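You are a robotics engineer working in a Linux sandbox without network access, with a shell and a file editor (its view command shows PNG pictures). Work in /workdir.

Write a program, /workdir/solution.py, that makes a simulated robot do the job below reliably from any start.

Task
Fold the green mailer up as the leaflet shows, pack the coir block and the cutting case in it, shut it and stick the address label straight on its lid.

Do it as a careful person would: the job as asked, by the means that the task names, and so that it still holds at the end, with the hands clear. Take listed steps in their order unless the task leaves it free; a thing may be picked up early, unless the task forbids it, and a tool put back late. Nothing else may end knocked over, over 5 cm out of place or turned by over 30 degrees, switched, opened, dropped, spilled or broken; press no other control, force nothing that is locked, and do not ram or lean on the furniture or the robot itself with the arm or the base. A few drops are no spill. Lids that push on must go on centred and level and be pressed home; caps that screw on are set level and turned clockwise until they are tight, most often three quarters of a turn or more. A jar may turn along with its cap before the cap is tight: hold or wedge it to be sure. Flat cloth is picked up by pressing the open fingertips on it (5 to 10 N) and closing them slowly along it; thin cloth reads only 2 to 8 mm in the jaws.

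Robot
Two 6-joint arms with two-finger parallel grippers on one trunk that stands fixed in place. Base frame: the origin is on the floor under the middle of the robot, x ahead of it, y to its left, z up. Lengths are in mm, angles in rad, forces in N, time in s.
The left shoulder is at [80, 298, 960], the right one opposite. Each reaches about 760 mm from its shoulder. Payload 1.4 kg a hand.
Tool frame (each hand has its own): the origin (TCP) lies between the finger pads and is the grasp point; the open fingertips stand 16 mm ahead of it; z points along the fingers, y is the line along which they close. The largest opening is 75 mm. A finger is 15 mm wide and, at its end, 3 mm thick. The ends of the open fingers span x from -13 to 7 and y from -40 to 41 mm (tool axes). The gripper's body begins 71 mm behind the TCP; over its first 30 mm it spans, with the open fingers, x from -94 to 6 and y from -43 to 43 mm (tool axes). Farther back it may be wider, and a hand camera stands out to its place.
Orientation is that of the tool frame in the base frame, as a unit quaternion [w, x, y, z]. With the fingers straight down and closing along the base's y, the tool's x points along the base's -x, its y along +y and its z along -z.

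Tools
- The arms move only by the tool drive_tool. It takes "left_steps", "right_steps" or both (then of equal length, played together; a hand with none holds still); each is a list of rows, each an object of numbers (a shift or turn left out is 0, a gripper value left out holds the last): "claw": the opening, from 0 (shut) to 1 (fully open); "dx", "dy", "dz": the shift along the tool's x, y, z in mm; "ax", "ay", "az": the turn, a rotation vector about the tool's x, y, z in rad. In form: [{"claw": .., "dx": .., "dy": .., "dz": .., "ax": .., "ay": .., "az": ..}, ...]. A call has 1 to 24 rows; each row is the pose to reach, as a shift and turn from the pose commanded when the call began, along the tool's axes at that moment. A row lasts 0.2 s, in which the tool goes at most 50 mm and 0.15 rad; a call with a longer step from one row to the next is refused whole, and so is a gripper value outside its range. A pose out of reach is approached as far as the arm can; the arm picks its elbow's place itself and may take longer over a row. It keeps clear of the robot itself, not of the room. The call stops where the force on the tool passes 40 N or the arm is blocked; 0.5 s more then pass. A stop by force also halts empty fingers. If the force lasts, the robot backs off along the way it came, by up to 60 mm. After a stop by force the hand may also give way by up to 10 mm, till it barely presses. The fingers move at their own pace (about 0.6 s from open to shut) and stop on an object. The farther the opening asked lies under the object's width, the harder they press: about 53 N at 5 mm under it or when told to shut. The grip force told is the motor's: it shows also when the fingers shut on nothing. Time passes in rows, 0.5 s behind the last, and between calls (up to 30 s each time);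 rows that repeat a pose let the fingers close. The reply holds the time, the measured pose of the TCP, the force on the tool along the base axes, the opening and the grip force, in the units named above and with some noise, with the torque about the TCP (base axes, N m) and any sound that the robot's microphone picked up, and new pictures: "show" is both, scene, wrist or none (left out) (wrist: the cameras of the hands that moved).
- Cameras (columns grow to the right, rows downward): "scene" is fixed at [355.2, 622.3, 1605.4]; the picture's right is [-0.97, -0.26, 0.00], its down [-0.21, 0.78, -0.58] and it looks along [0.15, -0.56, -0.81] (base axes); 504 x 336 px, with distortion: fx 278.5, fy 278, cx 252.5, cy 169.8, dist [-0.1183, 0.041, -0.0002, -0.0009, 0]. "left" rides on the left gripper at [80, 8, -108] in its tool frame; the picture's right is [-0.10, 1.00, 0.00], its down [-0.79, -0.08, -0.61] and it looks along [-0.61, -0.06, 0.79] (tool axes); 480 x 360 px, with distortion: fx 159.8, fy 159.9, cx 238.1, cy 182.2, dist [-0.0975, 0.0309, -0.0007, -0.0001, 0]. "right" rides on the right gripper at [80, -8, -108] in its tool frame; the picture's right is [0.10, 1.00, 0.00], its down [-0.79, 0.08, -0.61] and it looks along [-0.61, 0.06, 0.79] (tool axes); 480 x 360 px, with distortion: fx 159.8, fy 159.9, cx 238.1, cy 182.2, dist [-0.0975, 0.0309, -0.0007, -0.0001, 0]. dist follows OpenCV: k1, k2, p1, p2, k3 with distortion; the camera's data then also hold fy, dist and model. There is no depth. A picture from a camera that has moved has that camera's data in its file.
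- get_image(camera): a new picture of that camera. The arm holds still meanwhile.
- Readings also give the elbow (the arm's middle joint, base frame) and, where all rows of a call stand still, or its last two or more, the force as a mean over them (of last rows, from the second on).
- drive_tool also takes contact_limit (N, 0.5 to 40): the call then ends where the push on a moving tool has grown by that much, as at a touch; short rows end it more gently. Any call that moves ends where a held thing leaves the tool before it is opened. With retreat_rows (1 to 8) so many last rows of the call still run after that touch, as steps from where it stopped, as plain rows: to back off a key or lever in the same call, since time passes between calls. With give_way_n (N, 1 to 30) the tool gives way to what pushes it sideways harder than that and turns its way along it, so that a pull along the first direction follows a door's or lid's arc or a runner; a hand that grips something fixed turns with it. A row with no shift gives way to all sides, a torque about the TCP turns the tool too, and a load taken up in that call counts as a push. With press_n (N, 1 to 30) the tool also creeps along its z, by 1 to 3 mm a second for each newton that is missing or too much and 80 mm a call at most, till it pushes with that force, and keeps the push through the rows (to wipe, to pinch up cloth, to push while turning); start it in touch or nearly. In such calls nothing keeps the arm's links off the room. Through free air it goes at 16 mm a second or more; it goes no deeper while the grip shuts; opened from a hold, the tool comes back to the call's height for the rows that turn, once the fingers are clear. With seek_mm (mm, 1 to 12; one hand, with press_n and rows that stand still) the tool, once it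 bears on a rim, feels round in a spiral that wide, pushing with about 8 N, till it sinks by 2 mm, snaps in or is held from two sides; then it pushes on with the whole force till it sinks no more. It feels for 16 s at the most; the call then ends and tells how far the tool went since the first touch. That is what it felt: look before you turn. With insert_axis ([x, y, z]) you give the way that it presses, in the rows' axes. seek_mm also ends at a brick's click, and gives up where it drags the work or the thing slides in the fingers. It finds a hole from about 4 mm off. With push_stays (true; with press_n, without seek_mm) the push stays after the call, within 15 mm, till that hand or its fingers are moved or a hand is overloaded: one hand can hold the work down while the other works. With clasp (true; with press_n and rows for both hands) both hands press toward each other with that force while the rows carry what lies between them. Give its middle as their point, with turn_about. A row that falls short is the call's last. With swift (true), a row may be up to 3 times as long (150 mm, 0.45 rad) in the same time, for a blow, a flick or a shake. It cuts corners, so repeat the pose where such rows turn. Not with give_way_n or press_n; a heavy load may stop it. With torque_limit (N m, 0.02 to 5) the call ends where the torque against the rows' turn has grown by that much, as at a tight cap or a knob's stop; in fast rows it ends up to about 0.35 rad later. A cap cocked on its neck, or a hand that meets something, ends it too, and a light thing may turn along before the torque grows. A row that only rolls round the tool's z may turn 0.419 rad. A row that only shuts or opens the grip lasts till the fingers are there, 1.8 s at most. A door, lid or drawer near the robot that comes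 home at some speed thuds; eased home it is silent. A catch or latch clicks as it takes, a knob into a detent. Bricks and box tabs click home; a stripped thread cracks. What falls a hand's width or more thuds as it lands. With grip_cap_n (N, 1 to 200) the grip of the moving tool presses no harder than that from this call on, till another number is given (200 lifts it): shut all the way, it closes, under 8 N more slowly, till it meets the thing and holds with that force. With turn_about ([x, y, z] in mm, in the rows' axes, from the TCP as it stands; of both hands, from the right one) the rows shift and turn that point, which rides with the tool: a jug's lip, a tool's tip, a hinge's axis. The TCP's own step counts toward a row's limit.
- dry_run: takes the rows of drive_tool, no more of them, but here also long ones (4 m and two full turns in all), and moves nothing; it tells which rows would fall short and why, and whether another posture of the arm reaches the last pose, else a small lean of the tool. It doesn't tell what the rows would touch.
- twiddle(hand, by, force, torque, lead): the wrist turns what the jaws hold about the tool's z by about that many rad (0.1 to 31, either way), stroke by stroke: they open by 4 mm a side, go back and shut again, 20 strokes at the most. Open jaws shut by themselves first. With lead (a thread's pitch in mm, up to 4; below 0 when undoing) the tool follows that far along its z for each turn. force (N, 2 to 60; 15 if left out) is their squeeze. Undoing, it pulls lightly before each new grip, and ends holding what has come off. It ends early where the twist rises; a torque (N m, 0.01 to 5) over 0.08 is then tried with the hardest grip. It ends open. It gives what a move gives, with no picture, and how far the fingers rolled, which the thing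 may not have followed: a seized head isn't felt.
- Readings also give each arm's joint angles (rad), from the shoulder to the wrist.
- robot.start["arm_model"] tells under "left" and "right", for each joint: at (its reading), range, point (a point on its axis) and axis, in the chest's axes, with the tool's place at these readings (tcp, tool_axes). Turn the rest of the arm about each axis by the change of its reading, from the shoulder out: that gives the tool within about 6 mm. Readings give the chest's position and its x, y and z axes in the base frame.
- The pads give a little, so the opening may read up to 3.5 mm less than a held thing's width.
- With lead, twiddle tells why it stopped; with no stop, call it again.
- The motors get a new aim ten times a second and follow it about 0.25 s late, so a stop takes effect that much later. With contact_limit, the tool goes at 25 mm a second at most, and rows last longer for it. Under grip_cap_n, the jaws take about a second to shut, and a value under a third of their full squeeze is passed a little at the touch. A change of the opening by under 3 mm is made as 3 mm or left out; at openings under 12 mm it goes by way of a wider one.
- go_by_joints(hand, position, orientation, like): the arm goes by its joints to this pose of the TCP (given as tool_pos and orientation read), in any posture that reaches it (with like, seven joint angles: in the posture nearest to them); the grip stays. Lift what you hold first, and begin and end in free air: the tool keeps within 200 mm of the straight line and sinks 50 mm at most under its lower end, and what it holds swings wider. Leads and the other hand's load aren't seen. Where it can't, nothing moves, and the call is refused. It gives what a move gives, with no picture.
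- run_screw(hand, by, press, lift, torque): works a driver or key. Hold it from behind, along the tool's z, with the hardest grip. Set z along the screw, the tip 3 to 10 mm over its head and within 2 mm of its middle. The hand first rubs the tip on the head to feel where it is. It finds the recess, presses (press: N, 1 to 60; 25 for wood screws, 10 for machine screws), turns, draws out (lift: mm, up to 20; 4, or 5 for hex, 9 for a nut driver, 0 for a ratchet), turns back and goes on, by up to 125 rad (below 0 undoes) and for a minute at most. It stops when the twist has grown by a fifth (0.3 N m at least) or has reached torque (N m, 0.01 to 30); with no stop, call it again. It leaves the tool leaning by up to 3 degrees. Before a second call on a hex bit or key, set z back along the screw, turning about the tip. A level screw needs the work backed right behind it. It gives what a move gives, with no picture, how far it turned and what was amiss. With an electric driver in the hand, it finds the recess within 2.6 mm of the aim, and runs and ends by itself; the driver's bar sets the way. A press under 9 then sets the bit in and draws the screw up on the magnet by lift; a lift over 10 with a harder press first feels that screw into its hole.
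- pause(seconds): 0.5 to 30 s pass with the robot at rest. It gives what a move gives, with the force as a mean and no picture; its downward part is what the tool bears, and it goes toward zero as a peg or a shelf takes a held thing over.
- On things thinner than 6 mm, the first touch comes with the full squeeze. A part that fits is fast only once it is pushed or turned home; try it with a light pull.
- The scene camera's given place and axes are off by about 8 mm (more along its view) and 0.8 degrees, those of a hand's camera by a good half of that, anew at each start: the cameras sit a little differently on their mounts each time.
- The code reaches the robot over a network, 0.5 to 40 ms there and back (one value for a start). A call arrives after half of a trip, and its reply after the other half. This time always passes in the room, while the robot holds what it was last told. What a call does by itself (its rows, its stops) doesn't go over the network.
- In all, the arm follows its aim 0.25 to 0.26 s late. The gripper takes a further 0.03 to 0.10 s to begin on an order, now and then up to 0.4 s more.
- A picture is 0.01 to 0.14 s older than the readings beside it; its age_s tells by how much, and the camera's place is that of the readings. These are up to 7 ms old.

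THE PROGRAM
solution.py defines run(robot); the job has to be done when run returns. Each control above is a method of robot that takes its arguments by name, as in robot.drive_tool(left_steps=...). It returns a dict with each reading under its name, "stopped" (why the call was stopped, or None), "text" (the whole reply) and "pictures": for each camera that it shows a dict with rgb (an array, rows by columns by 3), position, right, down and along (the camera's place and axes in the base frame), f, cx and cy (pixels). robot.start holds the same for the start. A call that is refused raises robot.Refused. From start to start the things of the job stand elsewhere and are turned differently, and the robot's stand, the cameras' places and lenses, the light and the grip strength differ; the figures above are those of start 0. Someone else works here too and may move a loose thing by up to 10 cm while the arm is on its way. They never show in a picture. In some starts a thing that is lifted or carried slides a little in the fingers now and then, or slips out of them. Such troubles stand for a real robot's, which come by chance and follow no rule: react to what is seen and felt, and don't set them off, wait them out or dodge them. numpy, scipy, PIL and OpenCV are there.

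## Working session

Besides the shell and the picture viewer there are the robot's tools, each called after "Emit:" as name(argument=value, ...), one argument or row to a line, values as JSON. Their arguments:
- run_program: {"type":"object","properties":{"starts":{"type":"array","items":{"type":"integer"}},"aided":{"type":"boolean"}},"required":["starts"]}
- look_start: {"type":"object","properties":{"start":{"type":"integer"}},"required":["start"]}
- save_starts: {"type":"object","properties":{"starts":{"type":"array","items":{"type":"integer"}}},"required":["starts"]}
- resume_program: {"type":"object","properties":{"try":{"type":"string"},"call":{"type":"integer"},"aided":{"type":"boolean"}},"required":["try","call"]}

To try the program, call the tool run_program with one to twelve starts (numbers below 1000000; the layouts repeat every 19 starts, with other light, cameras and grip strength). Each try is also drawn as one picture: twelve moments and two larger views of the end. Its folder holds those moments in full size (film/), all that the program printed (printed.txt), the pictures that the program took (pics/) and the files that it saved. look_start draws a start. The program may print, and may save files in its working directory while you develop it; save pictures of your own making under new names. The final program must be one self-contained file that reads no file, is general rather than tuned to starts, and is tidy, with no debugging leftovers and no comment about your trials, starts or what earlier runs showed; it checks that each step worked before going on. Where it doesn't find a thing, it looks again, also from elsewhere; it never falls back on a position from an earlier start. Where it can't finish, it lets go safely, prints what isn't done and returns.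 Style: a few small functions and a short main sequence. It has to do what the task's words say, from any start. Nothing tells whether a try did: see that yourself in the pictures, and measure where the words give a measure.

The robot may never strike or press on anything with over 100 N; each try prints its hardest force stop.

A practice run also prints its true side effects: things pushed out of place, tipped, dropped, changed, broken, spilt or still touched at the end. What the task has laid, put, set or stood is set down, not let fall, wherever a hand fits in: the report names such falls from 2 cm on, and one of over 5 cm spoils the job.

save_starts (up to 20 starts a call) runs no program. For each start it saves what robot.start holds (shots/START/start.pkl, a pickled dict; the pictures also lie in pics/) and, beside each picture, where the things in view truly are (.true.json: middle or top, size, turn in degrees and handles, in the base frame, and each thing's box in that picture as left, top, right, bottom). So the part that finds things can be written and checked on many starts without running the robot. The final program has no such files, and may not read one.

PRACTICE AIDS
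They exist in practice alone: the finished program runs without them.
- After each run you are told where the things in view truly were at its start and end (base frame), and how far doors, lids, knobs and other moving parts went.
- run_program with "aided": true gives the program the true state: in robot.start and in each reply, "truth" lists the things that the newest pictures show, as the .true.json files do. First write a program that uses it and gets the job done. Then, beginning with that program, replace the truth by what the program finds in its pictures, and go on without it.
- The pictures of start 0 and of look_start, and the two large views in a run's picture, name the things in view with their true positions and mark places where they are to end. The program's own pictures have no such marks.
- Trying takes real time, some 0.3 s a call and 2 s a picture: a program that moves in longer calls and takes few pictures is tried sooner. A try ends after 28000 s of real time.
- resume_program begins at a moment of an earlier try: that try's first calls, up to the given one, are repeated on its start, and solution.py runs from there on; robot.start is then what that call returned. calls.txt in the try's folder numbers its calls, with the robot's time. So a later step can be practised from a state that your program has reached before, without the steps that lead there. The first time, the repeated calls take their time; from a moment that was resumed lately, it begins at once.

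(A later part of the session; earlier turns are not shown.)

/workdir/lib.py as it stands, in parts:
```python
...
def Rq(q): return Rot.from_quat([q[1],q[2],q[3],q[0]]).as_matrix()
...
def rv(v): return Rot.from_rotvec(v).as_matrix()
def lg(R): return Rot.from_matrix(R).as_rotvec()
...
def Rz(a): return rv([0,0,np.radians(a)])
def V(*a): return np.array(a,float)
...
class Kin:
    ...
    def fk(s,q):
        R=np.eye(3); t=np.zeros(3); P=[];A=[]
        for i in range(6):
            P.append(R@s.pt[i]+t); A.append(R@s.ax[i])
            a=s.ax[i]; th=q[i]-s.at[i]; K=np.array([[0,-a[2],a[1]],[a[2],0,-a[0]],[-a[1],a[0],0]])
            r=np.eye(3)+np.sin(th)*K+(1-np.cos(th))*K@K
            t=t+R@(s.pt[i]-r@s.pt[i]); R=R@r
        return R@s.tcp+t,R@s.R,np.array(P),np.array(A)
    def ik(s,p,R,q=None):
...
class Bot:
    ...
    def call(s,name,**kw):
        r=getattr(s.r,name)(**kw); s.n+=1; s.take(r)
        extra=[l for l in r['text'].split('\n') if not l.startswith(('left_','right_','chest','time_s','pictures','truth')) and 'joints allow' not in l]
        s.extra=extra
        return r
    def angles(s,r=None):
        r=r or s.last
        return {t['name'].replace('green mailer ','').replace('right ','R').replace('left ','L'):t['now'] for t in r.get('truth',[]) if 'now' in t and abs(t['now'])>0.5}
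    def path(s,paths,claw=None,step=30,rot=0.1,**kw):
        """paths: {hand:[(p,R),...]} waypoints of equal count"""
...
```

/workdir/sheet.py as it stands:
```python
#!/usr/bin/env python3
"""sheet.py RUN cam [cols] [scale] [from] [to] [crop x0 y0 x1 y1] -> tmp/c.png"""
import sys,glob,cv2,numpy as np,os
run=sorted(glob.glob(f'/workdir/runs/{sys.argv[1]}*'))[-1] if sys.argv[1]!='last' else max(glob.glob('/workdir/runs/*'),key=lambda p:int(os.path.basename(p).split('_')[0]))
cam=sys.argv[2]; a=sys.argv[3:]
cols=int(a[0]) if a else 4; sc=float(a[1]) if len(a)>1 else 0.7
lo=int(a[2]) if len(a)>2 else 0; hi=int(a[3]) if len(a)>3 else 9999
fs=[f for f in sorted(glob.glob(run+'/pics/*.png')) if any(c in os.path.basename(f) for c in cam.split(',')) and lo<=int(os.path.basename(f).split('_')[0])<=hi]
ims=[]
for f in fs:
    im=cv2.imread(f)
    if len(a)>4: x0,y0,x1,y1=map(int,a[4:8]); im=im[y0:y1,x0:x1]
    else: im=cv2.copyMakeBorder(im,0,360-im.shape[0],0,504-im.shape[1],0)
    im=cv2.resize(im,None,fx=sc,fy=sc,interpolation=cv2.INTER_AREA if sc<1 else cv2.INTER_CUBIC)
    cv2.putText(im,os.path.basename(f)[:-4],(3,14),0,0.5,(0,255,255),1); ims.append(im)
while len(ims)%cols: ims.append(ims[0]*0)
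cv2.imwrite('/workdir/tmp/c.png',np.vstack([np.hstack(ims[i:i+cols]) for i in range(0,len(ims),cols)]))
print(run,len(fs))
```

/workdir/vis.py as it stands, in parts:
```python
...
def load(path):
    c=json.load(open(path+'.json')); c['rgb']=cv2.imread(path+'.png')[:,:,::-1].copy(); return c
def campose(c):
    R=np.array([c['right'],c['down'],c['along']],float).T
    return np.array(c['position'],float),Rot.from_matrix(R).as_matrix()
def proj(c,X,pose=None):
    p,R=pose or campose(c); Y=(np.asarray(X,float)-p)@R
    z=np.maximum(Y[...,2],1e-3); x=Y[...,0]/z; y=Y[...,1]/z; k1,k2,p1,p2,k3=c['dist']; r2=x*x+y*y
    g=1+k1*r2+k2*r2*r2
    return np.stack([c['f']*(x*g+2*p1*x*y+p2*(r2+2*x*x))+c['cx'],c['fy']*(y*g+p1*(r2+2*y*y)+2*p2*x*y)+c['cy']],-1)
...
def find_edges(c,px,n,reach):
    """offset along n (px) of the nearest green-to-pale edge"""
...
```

```bash
cd /workdir; cat >> vis.py <<'E'
HALF=[[(-98.6,0),(-103.4,8.5),(-110,10.5),(-110,93)],[(-108,93),(-106.3,116),(-92.3,140),(-58,140)],[(-53,143),(-53,155.5)],[(-49.2,157),(-46,219),(-10,219)],
 [(10,219),(46,219),(49.2,157)],[(53,155.5),(53,143)],[(58,140),(92.3,140),(106.3,116),(107.5,100)],[(116,97),(118.6,103.4),(131.7,118.3),(154.3,134.3),(186,134.3),(202.2,88)],
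 [(212,80),(241.7,80),(250.7,77.6),(258.6,71),(263,60),(263,0)]]
def outline(step=4):
    P=[];N=[]
    for H in HALF:
        H=np.array(H,float)
        for a,b in zip(H,H[1:]):
            L=np.linalg.norm(b-a); n=max(1,int(L/step)); t=(np.arange(n)+.5)/n; d=(b-a)/L
            P.append(a+t[:,None]*(b-a)); N.append(np.tile([-d[1],d[0]],(n,1)))
    P=np.vstack(P);N=np.vstack(N); P=np.vstack([P,P*[1,-1]]);N=np.vstack([N,N*[1,-1]])
    return np.c_[P,np.full(len(P),3.)],np.c_[N,np.zeros(len(N))]
def upd(po,x): return po[0]+x[:3],rv(x[3:]/200)@po[1]
def meas(c,po,P,N,reach):
    px=proj(c,P,po); t=proj(c,P+np.cross([0,0,1],N)*0.5,po)-px; n=np.c_[t[:,1],-t[:,0]]; n/=np.linalg.norm(n,axis=1)[:,None]+1e-9
    n*=np.sign(((proj(c,P+N*0.5,po)-px)*n).sum(1))[:,None]
    off,ok=find_edges(c,px,n,reach); ok&=((P-po[0])@po[1])[:,2]>30
    return px+n*off[:,None],n,ok
def fit_flat(c,po,P=None,N=None,reaches=(20,20,12,12,8,5,3,2)):
    if P is None: P,N=outline()
    p0=po
    for reach in reaches:
        q,n,ok=meas(c,po,P,N,reach)
        def f(x):
            u=upd(po,x); return np.r_[((proj(c,P[ok],u)-q[ok])*n[ok]).sum(1),(u[0]-p0[0])*0.02*reach,lg(u[1]@p0[1].T)*200*0.01*reach]
        r=least_squares(f,np.zeros(6),loss='soft_l1',f_scale=reach/8,max_nfev=10)
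        po=upd(po,r.x)
    return po,ok.sum(),np.median(abs(r.fun))
E
cat > tmp/t.py <<'E'
import sys; sys.path.insert(0,'/workdir')
from vis import *
data,am=pickle.load(open('runs/006_start0/data.pkl','rb'))
K={h:Kin(am[h]) for h in am}; M=Rz(7.6); C=V(463,121,735)
out={}
for h in K:
    out[h]=[]
    for d in data:
        if d['h']!=h or d['pic'] is None: continue
        c=d['pic']; p,R=campose(c); po,n,e=fit_flat(c,(M.T@(p-C),M.T@R))
        qc,_=K[h].ik(*d['cmd'],d['q']); qm,_=K[h].ik(*d['meas'],d['q'])
        if n>60 and e<0.25: out[h].append((qm,qc-qm,(p,R),(M@po[0]+C,M@po[1])))
        else: print('bad',h,n,e)
pickle.dump((out,am),open('tmp/cal.pkl','wb'))
E
python3 tmp/t.py; cat > tmp/t2.py <<'E'
import sys; sys.path.insert(0,'/workdir')
from vis import *
out,am=pickle.load(open('tmp/cal.pkl','rb'))
K={h:Kin(am[h]) for h in am}
def grav(k,q):
    p,R,P,A=k.fk(q)
    ms=[(1.0,(P[1]+P[2])/2,1),(1.0,(P[2]+P[3])/2,2),(0.45,(P[3]+P[4])/2,3),(0.4,P[4],4),(0.8,p+R@V(-35,0,-95),5)]
    return np.array([sum(A[j]@np.cross((x-P[j])/1000,[0,0,-9.81*m]) for m,x,l in ms if l>=j) for j in range(6)])
for h in K:
    k=K[h]; D=out[h]; G=[grav(k,d[0]) for d in D]
    for name,use in (('off',(0,0,0)),('off+flex',(1,0,0)),('off+flex+gravsign',(1,1,0)),('off+flex+dir',(1,0,1)),('all',(1,1,1))):
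        def f(x,show=0):
            o=[]
            for (q,lag,(p,R),(pt,Rt)),g in zip(D,G):
                p0,R0=k.fk(q)[:2]; cp=R0.T@(p-p0); cR=R0.T@R
                p1,R1=k.fk(q+(x[:6]+use[0]*x[18:24]*g+use[1]*x[24:30]*np.tanh(g/0.05)+use[2]*x[30:36]*np.tanh(-lag/0.004))/1000)[:2]
                pc=p1+R1@(cp+x[6:9]); Rc=R1@cR@rv(x[9:12]/1000)
                B=rv(x[15:18]/1000); pc=B@(pc-V(463,121,735))+V(463,121,735)+x[12:15]; Rc=B@Rc
                # error at the fingertip
                tipc=cR.T@(V(0,0,16)-cp)
                o.append(np.r_[pc+Rc@tipc-pt-Rt@tipc,lg(Rc@Rt.T)*100])
            if show: return np.array(o)
            return np.r_[np.concatenate(o),x[:6]/60,x[6:9]/5,x[9:12]/10,x[12:15]/1,x[15:18]/3,x[18:]/30]
        r=least_squares(f,np.zeros(36)); e=f(r.x,1)
        print(h,len(D),name,'rms',e.std(0).round(2).tolist()); 
        if name in('off','all'): print('   off',r.x[:6],'mount',r.x[6:12],'base',r.x[12:18],'\n   flex',r.x[18:24],'gs',r.x[24:30],'dir',r.x[30:])
E
python3 tmp/t2.py
```

```text
left 22 off rms [1.09, 1.4, 0.75, 0.26, 0.33, 0.3]
   off [ 16.1   2.2  -2.5  26.6  42.9 -73.8] mount [ 5.7 -0.9 -1.7 -7.3  1.1  3.6] base [ 5.4 -2.5 -1.3  3.9  2.8  0.2] 
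   flex [0. 0. 0. 0. 0. 0.] gs [0. 0. 0. 0. 0. 0.] dir [0. 0. 0. 0. 0. 0.]
left 22 off+flex rms [0.78, 1.44, 0.48, 0.29, 0.37, 0.29]
left 22 off+flex+gravsign rms [0.78, 1.44, 0.47, 0.28, 0.37, 0.3]
left 22 off+flex+dir rms [0.57, 1.15, 0.37, 0.26, 0.3, 0.18]
left 22 all rms [0.57, 1.15, 0.37, 0.26, 0.3, 0.18]
   off [ 17.   17.5 -28.   24.9  45.6 -74.2] mount [ 5.3 -0.9 -0.5 -7.7 -0.4  2.7] base [ 2.8 -1.6  0.   3.6  2.8  1.3] 
   flex [ -0.   -1.    3.3   9.9 -19.7   0.3] gs [-0.   4.4 -7.   1.4 -0.7  1.4] dir [ 4.3  1.  -0.   0.1  3.4  2.8]
right 22 off rms [1.01, 0.81, 0.71, 0.27, 0.33, 0.23]
   off [-4.1 11.3 -6.8 32.  21.9 40.5] mount [ 2.7 -0.4  5.8 -0.5 -2.5 -0.2] base [ 2.3  1.3 -0.3 -4.  -0.   4.2] 
   flex [0. 0. 0. 0. 0. 0.] gs [0. 0. 0. 0. 0. 0.] dir [0. 0. 0. 0. 0. 0.]
right 22 off+flex rms [0.8, 0.76, 0.68, 0.4, 0.27, 0.23]
right 22 off+flex+gravsign rms [0.79, 0.75, 0.67, 0.42, 0.29, 0.21]
right 22 off+flex+dir rms [0.6, 0.48, 0.53, 0.33, 0.25, 0.21]
right 22 all rms [0.59, 0.48, 0.53, 0.34, 0.25, 0.22]
   off [ -4.   15.2 -19.7  23.4  21.   40.3] mount [ 2.3 -0.4  6.2 -1.4 -2.3 -0.2] base [ 1.3  0.4  0.1 -4.5 -0.2  3.6] 
   flex [ 0.  -0.2  1.7  7.9 -0.3  0.1] gs [-0.   3.8 -4.9  7.3 -0.6 -1.9] dir [3.1 1.2 0.6 1.  0.9 2.7]
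```

```bash
cd /workdir
cat > mot.py <<'E'
from lib import *
J6=[0,1,3,4,5,6]
LAG=V(4,14,10,11,8,9)/1000
TIP=V(0,0,16)
def tool(z,x):
    z=np.array(z,float); z/=np.linalg.norm(z); x=np.array(x,float); x-=z*(x@z); x/=np.linalg.norm(x); return np.array([x,np.cross(z,x),z]).T
class Arm:
    def __init__(s,h,st):
        s.h=h; s.k=Kin(st['arm_model'][h]); s.off=np.zeros(6); s.read(st); s.qc=s.q.copy(); s.qd=s.q.copy(); s.dir=np.zeros(6); s.bias=np.zeros(6); s.goal=s.tip()
    def read(s,r):
        s.q=s.k.ik(np.array(r[s.h+'_tool_pos']),Rq(r[s.h+'_orientation']),np.array(r[s.h+'_joint angles'])[J6])[0]
        s.width=r[s.h+'_width']; s.F=np.array(r[s.h+'_contact_force'])
    def tip(s,q=None):
        p,R=s.k.fk((s.q if q is None else q)+s.off)[:2]; return p+R@TIP,R
    def solve(s,p,R,q=None):
        q,e=s.k.ik(p-R@TIP,R,(s.qd if q is None else q)+s.off)
        if e>1: raise RuntimeError(f'{s.h} cannot reach {p} {q*57.3} {e}')
        return q-s.off
class Rig(Bot):
    def __init__(s,robot):
        super().__init__(robot); s.A={h:Arm(h,robot.start) for h in('left','right')}; s.L,s.R=s.A['left'],s.A['right']
    def take(s,r):
        super().take(r)
        if hasattr(s,'A') and 'left_tool_pos' in r:
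            for a in s.A.values(): a.read(r)
    def play(s,qs,claw=None,tag='',**kw):
        """qs: {arm:[q_des...]}"""
        N=len(next(iter(qs.values())))
        for i0 in range(0,N,24):
            k=dict(kw); cmds={}
            if i0+24<N: k.pop('show',None)
            for a,Q in qs.items():
                p0,R0=a.k.fk(a.qc)[:2]; rows=[]; cmds[a]=[]
                for q in Q[i0:i0+24]:
                    a.dir=np.clip(a.dir+(q-a.qd)/0.002,-1,1); a.qd=q; qc=q+LAG*a.dir+a.bias; cmds[a].append(qc)
                    p,R=a.k.fk(qc)[:2]; rows.append(dict(zip(('dx','dy','dz','ax','ay','az'),map(float,np.r_[R0.T@(p-p0),lg(R0.T@R)]))))
                c=claw.get(a) if isinstance(claw,dict) else claw
                if c is not None: rows[0]['claw']=float(c)
                k[a.h+'_steps']=rows
            r=s.call('drive_tool',**k)
            for a in qs:
                a.qc=cmds[a][-1]
                if r['stopped']: a.qc=a.q.copy(); a.qd=a.q.copy(); a.goal=a.tip()
                p,R=a.tip(); g=a.goal
                s.p(s.n,tag,a.h[0],'goal',s.loc(g[0]),'d',s.M.T@(p-g[0]),'dq',((a.q-a.qd)*1000).round().astype(int),'F',s.M.T@a.F,'w',a.width,s.angles(r) if 'show' in k else '',*[e[:150] for e in s.extra])
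            if r['stopped']: break
        return r
    M=np.eye(3); C=np.zeros(3)
    def loc(s,p): return s.M.T@(p-s.C)
    def P(s,*a): return s.C+s.M@V(*a)
    def move(s,paths,step=25,rot=0.09,**kw):
        qs={a:[] for a in paths}
        for i in range(len(next(iter(paths.values())))):
            n=1; W={}
            for a in paths:
                w=paths[a][i]; p,R=w if isinstance(w,tuple) else (w,a.goal[1]); W[a]=(p,R)
                n=max(n,int(np.ceil(max(np.linalg.norm(p-a.goal[0])/step,np.linalg.norm(lg(a.goal[1].T@R))/rot))))
            for a,(p,R) in W.items():
                p0,R0=a.goal; w=lg(R0.T@R)
                for k in range(n): qs[a].append(a.solve(p0+(p-p0)*(k+1)/n,R0@rv(w*(k+1)/n),qs[a][-1] if qs[a] else None))
                a.goal=(np.array(p,float),R)
        return s.play(qs,**kw)
    def go(s,a,p,R=None,**kw): return s.move({a:[(p,a.goal[1] if R is None else R)]},**kw)
    def by(s,a,*d,**kw): return s.go(a,a.goal[0]+s.M@V(*d),**kw)
    def settle(s,a,tol=0.8,n=3,**kw):
        for i in range(n):
            if np.linalg.norm(a.tip()[0]-a.goal[0])<tol: break
            e=a.qd-a.q; big=abs(e)>0.001
            same=np.sign(e)==np.sign(a.dir)
            a.bias=a.bias+np.where(big&same,e*0.8,0); a.dir=np.where(big,np.where(same,a.dir,0.7*np.sign(e)),a.dir)
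            s.play({a:[a.qd]},tag='settle',**kw)
    def save(s,name='state'):
        pickle.dump(({h:a.__dict__ for h,a in s.A.items()},s.n,s.truth,s.M,s.C),open(name+'.pkl','wb')); s.p('SAVED',name,s.n)
    def load(s,f):
        A,s.n,s.truth,s.M,s.C=pickle.load(open(f,'rb'))
        for h in A: s.A[h].__dict__.update(A[h])
def start0(b):
    b.L.off=V(16.1,2.2,-2.5,26.6,42.9,-73.8)/1000; b.R.off=V(-4.1,11.3,-6.8,32,21.9,40.5)/1000
    b.M=Rz(7.6); b.C=V(463,121,735)
    for a in b.A.values(): a.goal=a.tip()
E
cat > tmp/t2.py <<'E'
import sys; sys.path.insert(0,'/workdir')
from vis import *
out,am=pickle.load(open('tmp/cal.pkl','rb'))
K={h:Kin(am[h]) for h in am}
def f(X,show=0):
    o=[]
    for h,x in zip(K,(X[:12],X[12:24])):
        k=K[h]
        for (q,lag,(p,R),(pt,Rt)) in out[h]:
            p0,R0=k.fk(q)[:2]; cp=R0.T@(p-p0); cR=R0.T@R
            p1,R1=k.fk(q+x[:6]/1000)[:2]
            pc=p1+R1@(cp+x[6:9]); Rc=R1@cR@rv(x[9:12]/1000)
            B=Rz(X[26]); pc=B@(pc-V(463,121,735))+V(463,121,735)+V(X[24],X[25],0); Rc=B@Rc
            tipc=cR.T@(V(0,0,16)-cp)
            o.append(np.r_[pc+Rc@tipc-pt-Rt@tipc,lg(Rc@Rt.T)*100])
    if show: return np.array(o)
    return np.r_[np.concatenate(o),X[:24]/np.tile(np.r_[[60]*6,[5]*3,[10]*3],2),X[24:26]/0.05,X[26]/0.05]
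r=least_squares(f,np.zeros(27)); print(f(r.x,1).std(0),r.x[:12].round(1).tolist(),r.x[12:24].round(1).tolist(),r.x[24:])
E
python3 tmp/t2.py
```

```text
[1.5 1.6 1.2 0.5 0.5 0.3] [18.7, 24.0, -33.0, 32.8, 44.7, -72.6, 4.9, -1.1, -2.1, -3.2, 3.3, 5.0] [-4.4, 19.5, -23.1, 37.3, 23.0, 35.8, 2.6, 0.2, 6.1, 1.1, -4.7, -1.9] [ 0. -0.  0.]
```

```bash
cd /workdir; python3 - <<'E'
s=open('mot.py').read()
s=s.replace("s.off=np.zeros(6); s.read(st)","s.off=np.zeros(6); s.B=np.eye(3); s.t=np.zeros(3); s.read(st)")
s=s.replace("return p+R@TIP,R","return s.B@(p+R@TIP)+s.t,s.B@R")
s=s.replace("s.k.ik(p-R@TIP,R,(","s.k.ik(s.B.T@(p-R@TIP-s.t),s.B.T@R,(")
s=s.replace("    b.M=Rz(7.6); b.C","""    for a,x in ((b.L,V(5.4,-2.5,-1.3,3.9,2.8,0.2)),(b.R,V(2.3,1.3,-0.3,-4,0,4.2))):
        a.B=rv(x[3:]/1000); a.t=V(463,121,735)+x[:3]-a.B@V(463,121,735)
    b.M=Rz(7.6); b.C""")
open('mot.py','w').write(s)
E
cat > solution.py <<'E'
import sys
sys.path.insert(0,'/workdir')
from mot import *
def run(robot):
    b=Rig(robot); start0(b); L,R,P,M=b.L,b.R,b.P,b.M
    b.move({L:[(V(380,330,950),DOWN)],R:[(V(380,-150,900),DOWN)]},claw=0)
    # finger shape
    b.go(R,V(400,60,830),tool([0.3,1,-0.3],[-1,0,0]))
    b.go(L,V(400,170,900),Rz(90)@Rx(0)@DOWN,show='wrist')
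    b.go(R,V(400,60,830),tool([0.3,1,-0.3],[0,0,-1]) if 0 else tool([0.3,1,-0.3],[-1,0.3,-1]));b.pic('left')
    pickle.dump((L.tip(),R.tip()),open('shape.pkl','wb'))
    b.go(L,V(400,250,900),DOWN)
    b.go(R,V(400,-100,850),DOWN)
    b.go(L,P(0,40,40),M@Ry(-15)@DOWN)
    for z in (20,10,5,2,-1,-4,-8): b.go(L,P(0,40,z))
    Rr=M@Rx(20)@Ry(-10)@DOWN   # fingers point down and toward +v
    b.go(R,P(20,-232,40),Rr)
    for z in (10,5,2,0,-2): b.go(R,P(20,-232,z))
    b.go(R,P(20,-232,-2),show='wrist')
    b.save('s1')
    for i in range(7): b.by(R,0,4,0)
    b.pic('right')
    for i in range(6): b.by(R,0,0.5,3)
    b.pic('right')
    b.save()
E
```

```text
(no output)
```

Emit:
run_program(
  starts=[0],
  aided=true,
)

```text
start 0: the program ran to its end; ended at 43 s after 37 calls; force stops 0; side effects: swap box is still touched; swap box right inner is still touched; picture: runs/007_start0/film.png
truly, at the start (base frame, mm): green mailer middle [463.0, 121.0, 736.0], turned -82.0 degrees; coir block middle [461.0, 426.0, 743.0], turned -86.0 degrees; green mailer inside top [467.0, 121.0, 738.0], turned -82.0 degrees; cutting case middle [566.0, 416.0, 743.0], turned 76.0 degrees; address label middle [530.0, -239.0, 810.0], turned -115.0 degrees; green mailer right front ear middle [399.0, -3.0, 736.0], turned to -0.0 degrees (shut 90.0, open 0.0); green mailer front wall middle [383.0, 110.0, 736.0], turned to 0.0 degrees (shut 90.0, open 0.0); green mailer right outer wall middle [480.0, -3.0, 736.0], turned to -0.0 degrees (shut 90.0, open 0.0); green mailer left front ear middle [369.0, 224.0, 736.0], turned to -0.0 degrees (shut 90.0, open 0.0); green mailer right wall top middle [484.0, -36.0, 736.0], turned to -0.0 degrees (shut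 90.0, open 0.0); green mailer right inner wall middle [488.0, -68.0, 736.0], turned to -0.0 degrees (shut 90.0, open 0.0); green mailer left wall top middle [442.0, 278.0, 736.0], turned to -0.0 degrees (shut 90.0, open 0.0); green mailer left inner wall middle [438.0, 310.0, 736.0], turned to -0.0 degrees (shut 90.0, open 0.0); green mailer left outer wall middle [446.0, 245.0, 736.0], turned to -0.0 degrees (shut 90.0, open 0.0); green mailer right back ear middle [557.0, 18.0, 736.0], turned to 0.0 degrees (shut 90.0, open 0.0); green mailer left back ear middle [527.0, 245.0, 736.0], turned to 0.0 degrees (shut 90.0, open 0.0)
truly, at the end (base frame, mm): green mailer middle [463.0, 121.0, 736.0], turned -82.0 degrees; coir block middle [461.0, 426.0, 743.0], turned -86.0 degrees; green mailer inside top [467.0, 122.0, 738.0], turned -82.0 degrees; cutting case middle [566.0, 416.0, 743.0], turned 76.0 degrees; address label middle [530.0, -239.0, 810.0], turned -115.0 degrees; green mailer right inner wall middle [488.0, -67.0, 742.0], turned to 0.9 degrees (shut 90.0, open 0.0); green mailer right wall top middle [484.0, -36.0, 739.0], turned to 1.1 degrees (shut 90.0, open 0.0); green mailer left outer wall middle [447.0, 246.0, 737.0], turned to 0.0 degrees (shut 90.0, open 0.0); green mailer front wall middle [383.0, 111.0, 737.0], turned to 0.0 degrees (shut 90.0, open 0.0); green mailer back wall middle [544.0, 132.0, 736.0], turned to -0.0 degrees (shut 90.0, open 0.0); green mailer right outer wall middle [480.0, -3.0, 738.0], turned to 2.4 degrees (shut 90.0, open 0.0); green mailer left front ear middle [369.0, 225.0, 737.0], turned to 0.0 degrees (shut 90.0, open 0.0); green mailer left back ear middle [527.0, 246.0, 737.0], turned to 0.0 degrees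 (shut 90.0, open 0.0); green mailer left wall top middle [442.0, 278.0, 737.0], turned to -0.0 degrees (shut 90.0, open 0.0); green mailer right back ear middle [557.0, 18.0, 737.0], turned to 0.0 degrees (shut 90.0, open 0.0); green mailer left inner wall middle [438.0, 310.0, 737.0], turned to -0.0 degrees (shut 90.0, open 0.0)
truly, parts that move: green mailer right front ear turns from 90 (shut) to 0 (open) degrees: -0 at the start, -0 to -0 on the way, 0 at the end; green mailer front wall turns from 90 (shut) to 0 (open) degrees: 0 at the start, 0 to 0 on the way, 0 at the end; green mailer right outer wall turns from 90 (shut) to 0 (open) degrees: -0 at the start, -0 to 2.4 on the way, 2.4 at the end; green mailer left front ear turns from 90 (shut) to 0 (open) degrees: -0 at the start, -0 to -0 on the way, 0 at the end; green mailer right wall top turns from 90 (shut) to 0 (open) degrees: -0 at the start, -0 to 1.1 on the way, 1.1 at the end; green mailer right inner wall turns from 90 (shut) to 0 (open) degrees: -0 at the start, -0 to 0.9 on the way, 0.9 at the end; green mailer left wall top turns from 90 (shut) to 0 (open) degrees: -0 at the start, -0 to -0 on the way, -0 at the end; green mailer left inner wall turns from 90 (shut) to 0 (open) degrees: -0 at the start, -0 to -0 on the way, -0 at the end
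```

```bash
cd /workdir; tail -n +9 runs/007_start0/log.txt | cut -c1-200; ./sheet.py last left,right 3 1.2 1
```

```text
8  l goal [ 0. 40. 40.] d [-0.2  0.8 -0.2] dq [-3 -3  6 -6 -4 -1] F [-1.2  2.7  3.2] w 0.0 
9  l goal [ 0. 40. 20.] d [-0.1  0.6 -1.1] dq [-3  0  6 -8 -4 -3] F [ 0.6 -0.7  1.1] w 0.0 
10  l goal [ 0. 40. 10.] d [-1.6  0.8 -0.7] dq [-1 -2  7 -3 -4 -1] F [0.6 0.9 2.7] w 0.0 
11  l goal [ 0. 40.  5.] d [-1.3  0.3 -0.4] dq [-1 -1  4  0 -3  0] F [-0.3  0.2  1.6] w 0.0 
12  l goal [ 0. 40.  2.] d [-1.2 -0.   1.5] dq [ 0 -6  4  3 -2  0] F [-0.7  0.9  2.4] w 0.0 
13  l goal [ 0. 40. -1.] d [-1.1  0.1  4.2] dq [  0 -13   3  11  -2   0] F [-0.3  0.8  3.5] w 0.0 
14  l goal [ 0. 40. -4.] d [-1.2 -0.1  7. ] dq [  1 -19   1  19  -2   1] F [-1.2  1.8  5.6] w 0.0 
15  l goal [ 0. 40. -8.] d [-1.   0.2 10.8] dq [ -1 -29  -1  30  -3  -1] F [-0.9  0.6  7.2] w 0.0 
16  r goal [  20. -232.   40.] d [-0.1 -1.  -1.1] dq [ 0  1  1 -1  6  0] F [-9.  -1.1  0.5] w 0.0 
17  r goal [  20. -232.   10.] d [ 1.6 -0.2  0.2] dq [-1  3 -6  0  0 -5] F [0.3 1.1 1.7] w 0.0 
18  r goal [  20. -232.    5.] d [-0.4 -0.7 -1.1] dq [-1  1  3 -3  1 -4] F [-0.1  0.1  1.7] w 0.0 
19  r goal [  20. -232.    2.] d [-0.7 -0.5 -1.1] dq [ 0  2  1  0  0 -4] F [-0.2  0.4  1.4] w 0.0 
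20  r goal [  20. -232.    0.] d [ 0.7 -0.5 -0.1] dq [ 0  1 -2  0  1 -3] F [2.3 0.2 2. ] w 0.0 
21  r goal [  20. -232.   -2.] d [ 0.7 -0.5  1.7] dq [ 0 -3 -2  4  1 -3] F [-0.7 -0.4  3.1] w 0.0 
22  r goal [  20. -232.   -2.] d [ 0.7 -0.5  1.8] dq [-1 -3 -2  3 -1 -3] F [-1.1 -0.4  2.8] w 0.0 {}
SAVED s1 22
23  r goal [  20. -228.   -2.] d [ 0.3 -1.2  2.2] dq [-3 -5  0  5 -1  1] F [ 1.6 -1.4  0.7] w 0.0 
24  r goal [  20. -224.   -2.] d [ 0.9 -4.7  2.2] dq [-9 -2 -7 13  2 -4] F [ 2.6 -2.3  1.7] w 0.0 
25  r goal [  20. -220.   -2.] d [ 0.7 -8.4  2. ] dq [-17  -3  -3  14   1  -4] F [-3.5 -3.4  4.3] w 0.0 
26  r goal [  20. -216.   -2.] d [  0.6 -12.1   1.7] dq [-20  -5  -2  19  12  -8] F [-6.1 -4.1  5.1] w 0.0 
27  r goal [  20. -212.   -2.] d [  0.8 -15.5   2. ] dq [-24  -9   2  19  20  -9] F [-4.7 -4.9  2.4] w 0.0 
28  r goal [  20. -208.   -2.] d [  0.7 -19.2   1.7] dq [-29  -9   2  25  24 -13] F [-4.2 -5.9  4.5] w 0.0 
29  r goal [  20. -204.   -2.] d [  2.1 -14.2   2. ] dq [-15 -10  -1  18  37 -10] F [-1.8 -3.4  3.2] w 0.0 
30 pic right {}
31  r goal [  20.  -203.5    1. ] d [  2.1 -14.8   1. ] dq [-15  -6  -5  21  41  -9] F [-3.3 -2.4 -1.2] w 0.0 
32  r goal [  20. -203.    4.] d [  2.1 -15.3  -1.3] dq [-16  -2  -3  16  40 -10] F [-2.  -2.5 -1. ] w 0.0 
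33  r goal [  20.  -202.5    7. ] d [  2.2 -15.6  -3.1] dq [-17   4  -7  16  40 -11] F [-2.4 -3.2 -2.6] w 0.0 
34  r goal [  20. -202.   10.] d [  2.5 -16.1  -5.6] dq [-18  10  -7  11  39 -12] F [-0.9 -3.9 -2.2] w 0.0 
35  r goal [  20.  -201.5   13. ] d [  2.6 -16.5  -7.2] dq [-19  13  -7   7  39 -13] F [ 0.1 -3.5 -2.5] w 0.0 
36  r goal [  20. -201.   16.] d [  2.4 -16.7  -7. ] dq [-19  12  -5   7  39 -13] F [-0.2 -3.9 -2.2] w 0.0 
37 pic right {'Rinner wall': 0.9, 'Rwall top': 1.1, 'Router wall': 2.4}
SAVED state 37
/workdir/runs/007_start0 5
```

View /workdir/tmp/c.png

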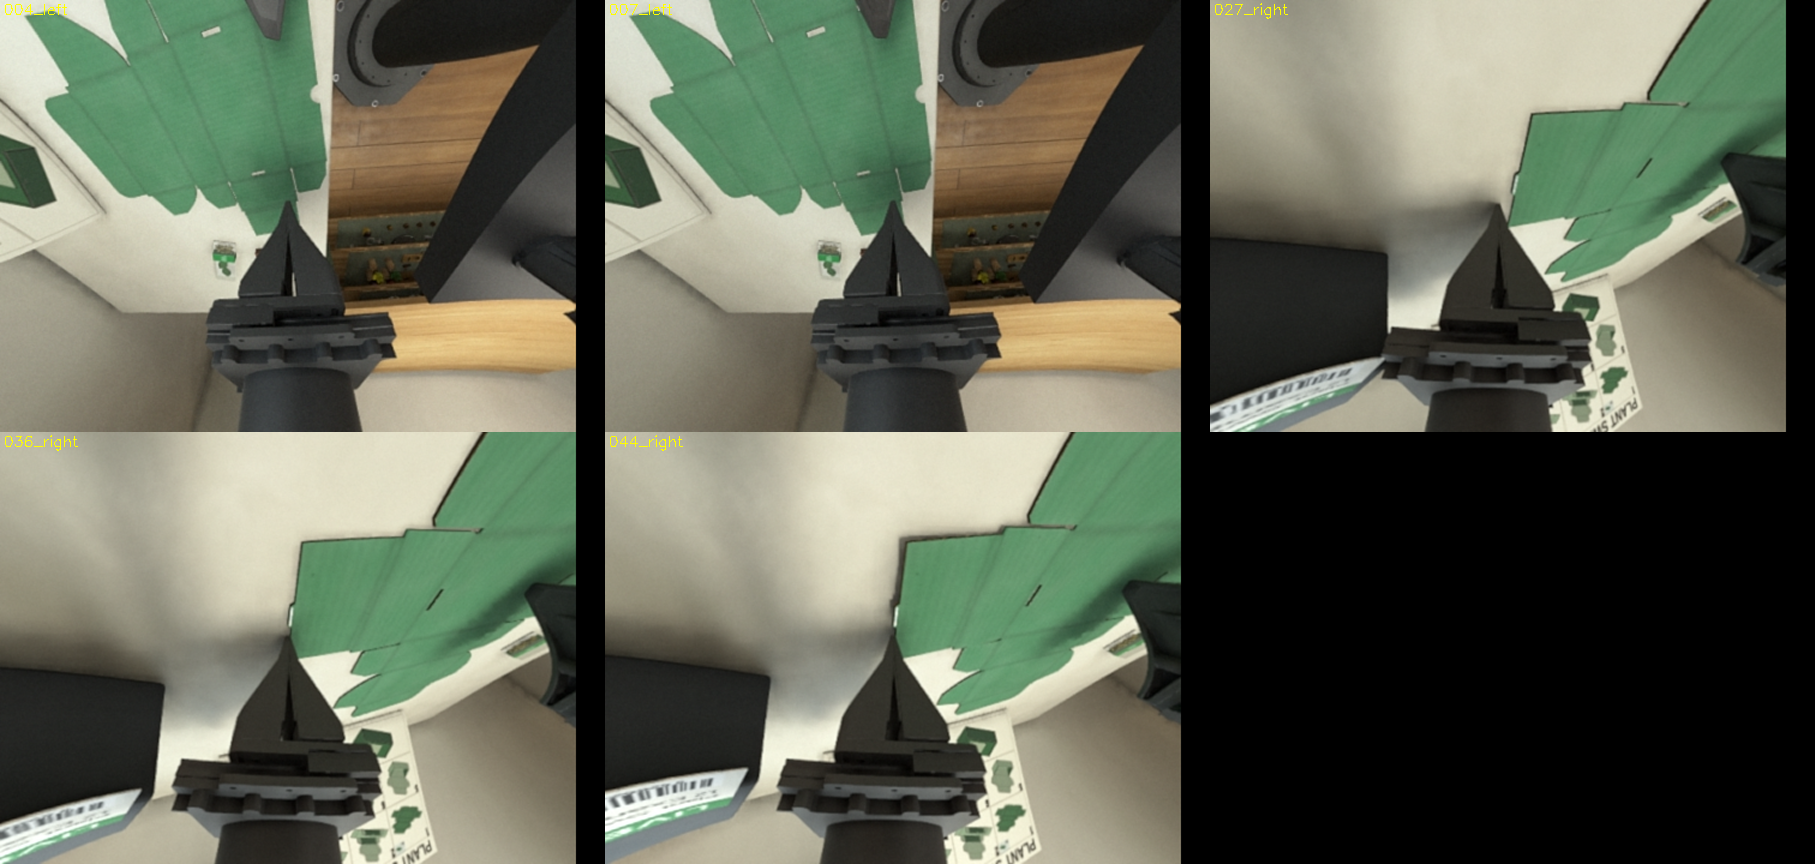

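```bash
cd /workdir
cat > solution.py <<'E'
import sys
sys.path.insert(0,'/workdir')
from mot import *
def run(robot):
    b=Rig(robot); b.load('/workdir/runs/007_start0/state.pkl'); L,R,P,M=b.L,b.R,b.P,b.M
    arc=lambda a,r,u=20: P(u,-95.7-r*np.cos(np.radians(a)),1.5+r*np.sin(np.radians(a)))
    T=lambda t: M@Rx(t)@Ry(-10)@DOWN
    def rest():
        b.pic('right'); b.call('pause',seconds=3); b.pic('right')
    b.move({R:[(arc(12,108),T(30)),(arc(20,108),T(45))]},step=6,show='wrist')
    b.move({R:[(arc(30,108),T(50)),(arc(45,108),T(50))]},step=8,show='wrist')
    b.move({R:[(arc(30,108),T(50)),(arc(20,108),T(50)),(arc(10,108),T(50))]},step=8); rest()
    b.move({R:[(arc(a,108),T(50)) for a in (30,45,60,75,90)]},step=10,show='wrist')
    b.move({R:[(arc(a,108),T(50)) for a in (75,60,45,30)]},step=10); rest()
    b.move({R:[(arc(60,80),T(50)),(arc(80,50),T(50))]+[(arc(a,50),T(50)) for a in (90,105,120)]},step=10,show='both')
    b.move({R:[(arc(a,50),T(50)) for a in (105,90,70)]+[(arc(40,70),T(50))]},step=10); rest()
    b.save()
E
```

```text
(no output)
```

Emit:
resume_program(
  try="007_start0",
  call=37,
  aided=true,
)

```text
start 0: the program ran to its end; ended at 72 s after 16 calls; force stops 0; side effects: swap box is still touched; picture: runs/008_start0/film.png
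truly, at the start (base frame, mm): green mailer middle [463.0, 121.0, 736.0], turned -82.0 degrees; coir block middle [461.0, 426.0, 743.0], turned -86.0 degrees; green mailer inside top [467.0, 121.0, 738.0], turned -82.0 degrees; cutting case middle [566.0, 416.0, 743.0], turned 76.0 degrees; address label middle [530.0, -239.0, 810.0], turned -115.0 degrees; green mailer right front ear middle [399.0, -3.0, 736.0], turned to -0.0 degrees (shut 90.0, open 0.0); green mailer front wall middle [383.0, 110.0, 736.0], turned to 0.0 degrees (shut 90.0, open 0.0); green mailer right outer wall middle [480.0, -3.0, 736.0], turned to -0.0 degrees (shut 90.0, open 0.0); green mailer left front ear middle [369.0, 224.0, 736.0], turned to -0.0 degrees (shut 90.0, open 0.0); green mailer right wall top middle [484.0, -36.0, 736.0], turned to -0.0 degrees (shut 90.0, open 0.0); green mailer right inner wall middle [488.0, -68.0, 736.0], turned to -0.0 degrees (shut 90.0, open 0.0); green mailer left wall top middle [442.0, 278.0, 736.0], turned to -0.0 degrees (shut 90.0, open 0.0); green mailer left inner wall middle [438.0, 310.0, 736.0], turned to -0.0 degrees (shut 90.0, open 0.0); green mailer left outer wall middle [446.0, 245.0, 736.0], turned to -0.0 degrees (shut 90.0, open 0.0); green mailer right back ear middle [557.0, 18.0, 736.0], turned to 0.0 degrees (shut 90.0, open 0.0); green mailer left back ear middle [527.0, 245.0, 736.0], turned to 0.0 degrees (shut 90.0, open 0.0)
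truly, at the end (base frame, mm): green mailer middle [463.0, 121.0, 736.0], turned -82.0 degrees; coir block middle [461.0, 426.0, 743.0], turned -86.0 degrees; green mailer inside top [467.0, 122.0, 738.0], turned -82.0 degrees; cutting case middle [566.0, 416.0, 743.0], turned 76.0 degrees; address label middle [530.0, -239.0, 810.0], turned -115.0 degrees; green mailer right wall top middle [484.0, -36.0, 737.0], turned to 0.7 degrees (shut 90.0, open 0.0); green mailer right inner wall middle [488.0, -67.0, 737.0], turned to 0.8 degrees (shut 90.0, open 0.0); green mailer right outer wall middle [480.0, -3.0, 736.0], turned to -0.0 degrees (shut 90.0, open 0.0); green mailer left outer wall middle [447.0, 246.0, 737.0], turned to 0.0 degrees (shut 90.0, open 0.0); green mailer front wall middle [383.0, 111.0, 737.0], turned to 0.0 degrees (shut 90.0, open 0.0); green mailer right back ear middle [557.0, 18.0, 737.0], turned to 0.0 degrees (shut 90.0, open 0.0); green mailer back wall middle [544.0, 132.0, 736.0], turned to -0.0 degrees (shut 90.0, open 0.0); green mailer left front ear middle [369.0, 225.0, 737.0], turned to 0.0 degrees (shut 90.0, open 0.0); green mailer left back ear middle [527.0, 246.0, 737.0], turned to 0.0 degrees (shut 90.0, open 0.0); green mailer right front ear middle [400.0, -3.0, 737.0], turned to 0.0 degrees (shut 90.0, open 0.0); green mailer left wall top middle [442.0, 278.0, 737.0], turned to -0.0 degrees (shut 90.0, open 0.0)
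truly, parts that move: green mailer right front ear turns from 90 (shut) to 0 (open) degrees: -0 at the start, -0 to -0 on the way, 0 at the end; green mailer front wall turns from 90 (shut) to 0 (open) degrees: 0 at the start, 0 to 0 on the way, 0 at the end; green mailer right outer wall turns from 90 (shut) to 0 (open) degrees: -0 at the start, -0 to 2.4 on the way, -0 at the end; green mailer left front ear turns from 90 (shut) to 0 (open) degrees: -0 at the start, -0 to -0 on the way, 0 at the end; green mailer right wall top turns from 90 (shut) to 0 (open) degrees: -0 at the start, -0 to 1.1 on the way, 0.7 at the end; green mailer right inner wall turns from 90 (shut) to 0 (open) degrees: -0 at the start, -0 to 0.9 on the way, 0.8 at the end; green mailer left wall top turns from 90 (shut) to 0 (open) degrees: -0 at the start, -0 to -0 on the way, -0 at the end; green mailer left inner wall turns from 90 (shut) to 0 (open) degrees: -0 at the start, -0 to -0 on the way, -0 at the end
```

```bash
cd /workdir; head -4 runs/008_start0/log.txt | cut -c1-200; tail -n +35 runs/008_start0/calls.txt | head -8; ./sheet.py last right 3 2 0 50 160 90 340 240
```

```text
38  r goal [  20.  -197.2   38.4] d [-0.1 -1.5 -0.7] dq [-3  1  3 -2 -2 -2] F [ 0.2 -0.2  2.2] w 0.0 {'Rinner wall': 0.8, 'Rwall top': 0.7}
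39  r goal [  20.  -172.1   77.9] d [-2.7 -0.1 -5.2] dq [ 0 14 -6 11 -1  2] F [-1.9  0.1 -1.2] w 0.0 {'Rinner wall': 0.8, 'Rwall top': 0.7}
40  r goal [  20.  -202.1   20.3] d [ 0.3 -0.9 -1.3] dq [-2  4 -4  2  0 -2] F [-5.4  0.5  1.2] w 0.0 
41 pic right {'Rinner wall': 0.8, 'Rwall top': 0.7}
35 42.2 s drive_tool
36 42.9 s drive_tool
37 43.0 s get_image
38 44.5 s drive_tool
39 46.5 s drive_tool
40 49.0 s drive_tool
41 49.0 s get_image
42 52.5 s pause
/workdir/runs/008_start0 4
```

View /workdir/tmp/c.png

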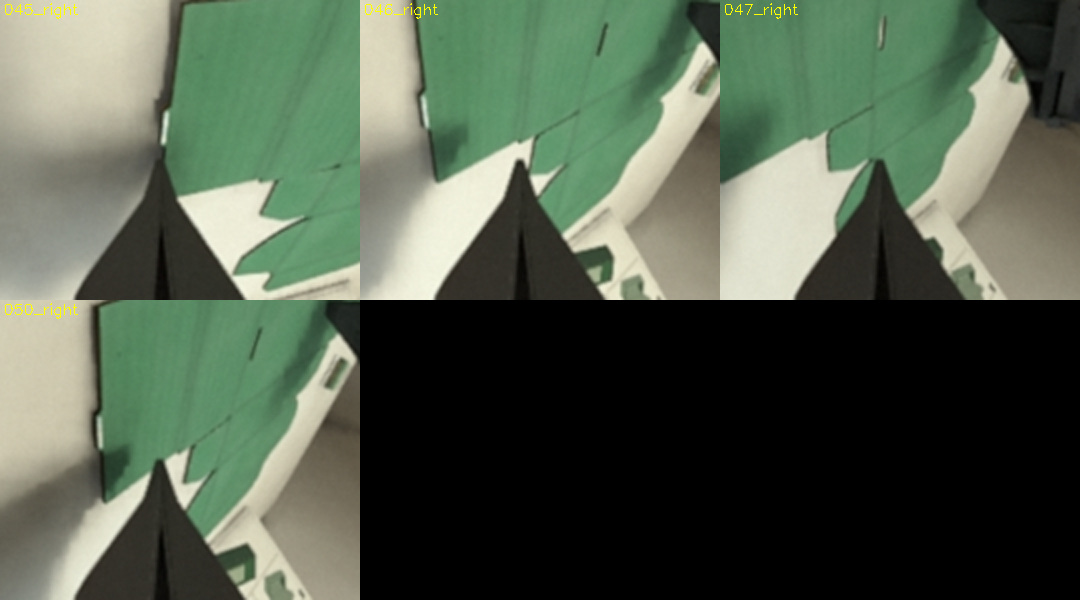

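```bash
cd /workdir; cat > solution.py <<'E'
import sys
sys.path.insert(0,'/workdir')
from mot import *
def run(robot):
    b=Rig(robot); b.load('/workdir/runs/007_start0/state.pkl'); L,R,P,M=b.L,b.R,b.P,b.M
    for i in range(10):
        b.by(R,0,4,1.0,show='wrist')
    b.save()
E
```

```text
(no output)
```

Emit:
resume_program(
  try="007_start0",
  call=37,
  aided=true,
)

```text
start 0: the program ran to its end; ended at 50 s after 10 calls; force stops 0; side effects: swap box is still touched; picture: runs/009_start0/film.png
truly, at the start (base frame, mm): green mailer middle [463.0, 121.0, 736.0], turned -82.0 degrees; coir block middle [461.0, 426.0, 743.0], turned -86.0 degrees; green mailer inside top [467.0, 121.0, 738.0], turned -82.0 degrees; cutting case middle [566.0, 416.0, 743.0], turned 76.0 degrees; address label middle [530.0, -239.0, 810.0], turned -115.0 degrees; green mailer right front ear middle [399.0, -3.0, 736.0], turned to -0.0 degrees (shut 90.0, open 0.0); green mailer front wall middle [383.0, 110.0, 736.0], turned to 0.0 degrees (shut 90.0, open 0.0); green mailer right outer wall middle [480.0, -3.0, 736.0], turned to -0.0 degrees (shut 90.0, open 0.0); green mailer left front ear middle [369.0, 224.0, 736.0], turned to -0.0 degrees (shut 90.0, open 0.0); green mailer right wall top middle [484.0, -36.0, 736.0], turned to -0.0 degrees (shut 90.0, open 0.0); green mailer right inner wall middle [488.0, -68.0, 736.0], turned to -0.0 degrees (shut 90.0, open 0.0); green mailer left wall top middle [442.0, 278.0, 736.0], turned to -0.0 degrees (shut 90.0, open 0.0); green mailer left inner wall middle [438.0, 310.0, 736.0], turned to -0.0 degrees (shut 90.0, open 0.0); green mailer left outer wall middle [446.0, 245.0, 736.0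], turned to -0.0 degrees (shut 90.0, open 0.0); green mailer right back ear middle [557.0, 18.0, 736.0], turned to 0.0 degrees (shut 90.0, open 0.0); green mailer left back ear middle [527.0, 245.0, 736.0], turned to 0.0 degrees (shut 90.0, open 0.0)
truly, at the end (base frame, mm): green mailer middle [464.0, 129.0, 736.0], turned -83.0 degrees; coir block middle [461.0, 426.0, 743.0], turned -86.0 degrees; green mailer inside top [468.0, 129.0, 738.0], turned -83.0 degrees; cutting case middle [566.0, 416.0, 743.0], turned 76.0 degrees; address label middle [530.0, -239.0, 810.0], turned -115.0 degrees; green mailer right inner wall middle [487.0, -60.0, 738.0], turned to 1.1 degrees (shut 90.0, open 0.0); green mailer right wall top middle [483.0, -28.0, 737.0], turned to 1.0 degrees (shut 90.0, open 0.0); green mailer right outer wall middle [479.0, 4.0, 737.0], turned to 0.3 degrees (shut 90.0, open 0.0); green mailer front wall middle [384.0, 119.0, 737.0], turned to 0.0 degrees (shut 90.0, open 0.0); green mailer left outer wall middle [448.0, 253.0, 737.0], turned to 0.0 degrees (shut 90.0, open 0.0); green mailer back wall middle [544.0, 139.0, 736.0], turned to -0.0 degrees (shut 90.0, open 0.0); green mailer right back ear middle [557.0, 25.0, 737.0], turned to 0.0 degrees (shut 90.0, open 0.0); green mailer left front ear middle [370.0, 233.0, 737.0], turned to 0.0 degrees (shut 90.0, open 0.0); green mailer left back ear middle [528.0, 253.0, 737.0], turned to 0.0 degrees (shut 90.0, open 0.0); green mailer right front ear middle [399.0, 5.0, 737.0], turned to 0.0 degrees (shut 90.0, open 0.0); green mailer left wall top middle [444.0, 286.0, 737.0], turned to -0.0 degrees (shut 90.0, open 0.0)
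truly, parts that move: green mailer right front ear turns from 90 (shut) to 0 (open) degrees: -0 at the start, -0 to -0 on the way, 0 at the end; green mailer front wall turns from 90 (shut) to 0 (open) degrees: 0 at the start, 0 to 0 on the way, 0 at the end; green mailer right outer wall turns from 90 (shut) to 0 (open) degrees: -0 at the start, -0 to 2.4 on the way, 0.3 at the end; green mailer left front ear turns from 90 (shut) to 0 (open) degrees: -0 at the start, -0 to -0 on the way, 0 at the end; green mailer right wall top turns from 90 (shut) to 0 (open) degrees: -0 at the start, -0 to 2.5 on the way, 1 at the end; green mailer right inner wall turns from 90 (shut) to 0 (open) degrees: -0 at the start, -0 to 2.4 on the way, 1.1 at the end; green mailer left wall top turns from 90 (shut) to 0 (open) degrees: -0 at the start, -0 to -0 on the way, -0 at the end; green mailer left inner wall turns from 90 (shut) to 0 (open) degrees: -0 at the start, -0 to -0 on the way, -0 at the end
```

```bash
cd /workdir; cat runs/009_start0/log.txt | cut -c1-200; ./sheet.py last right 5 1.6 0 99 160 90 340 240
```

```text
38  r goal [  20. -197.   17.] d [  2.2 -20.4  -8.5] dq [-23  13  -3   8  48 -19] F [ 3.3 -2.9 -1.7] w 0.0 {'Rinner wall': 0.9, 'Rwall top': 1.1, 'Router wall': 2.3}
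39  r goal [  20. -193.   18.] d [  2.1 -24.2 -10.8] dq [-25  13   3   5  62 -21] F [ 0.1 -4.7  0.2] w 0.0 {'Rinner wall': 0.9, 'Rwall top': 1.1, 'Router wall': 1.8}
40  r goal [  20. -189.   19.] d [  2.1 -27.9 -11.6] dq [-30  12   6   7  69 -23] F [-2.3 -5.3 -0.7] w 0.0 {'Rinner wall': 1.0, 'Rwall top': 1.2, 'Router wall': 1.9}
41  r goal [  20. -185.   20.] d [  2.  -31.2 -11. ] dq [-33  10   5  15  78 -20] F [-5.4 -6.4  0. ] w 0.0 {'Rinner wall': 1.6, 'Rwall top': 1.8, 'Router wall': 2.1}
42  r goal [  20. -181.   21.] d [  1.7 -32.9 -11.6] dq [-33  10   7  17  86 -20] F [-3.3 -5.9 -0.1] w 0.0 {'Rinner wall': 1.8, 'Rwall top': 2.0, 'Router wall': 2.0}
43  r goal [  20. -177.   22.] d [  1.5 -32.1 -10.5] dq [-32   6   9  18  85 -19] F [-4.5 -5.3  1.3] w 0.0 {'Rinner wall': 2.4, 'Rwall top': 2.5, 'Router wall': 2.3}
44  r goal [  20. -173.   23.] d [-4.6 -4.3 -5.2] dq [ 2  6  3 15 24  3] F [-6.5 -1.4  0.8] w 0.0 {'Rinner wall': 1.1, 'Rwall top': 1.0}
45  r goal [  20. -169.   24.] d [-3.3 -5.7 -4.6] dq [-3  2  8  7 19  3] F [-4.9 -2.   0.3] w 0.0 {'Rinner wall': 1.1, 'Rwall top': 1.0}
46  r goal [  20. -165.   25.] d [-1.8 -4.4 -3. ] dq [-2  2  4  7 17  3] F [-10.1  -2.2   1.1] w 0.0 {'Rinner wall': 1.1, 'Rwall top': 1.0}
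47  r goal [  20. -161.   26.] d [-1.  -3.5 -2.3] dq [-2  0  5  2 14  3] F [-6.5 -1.6 -0.9] w 0.0 {'Rinner wall': 1.1, 'Rwall top': 1.0}
SAVED state 47
/workdir/runs/009_start0 11
```

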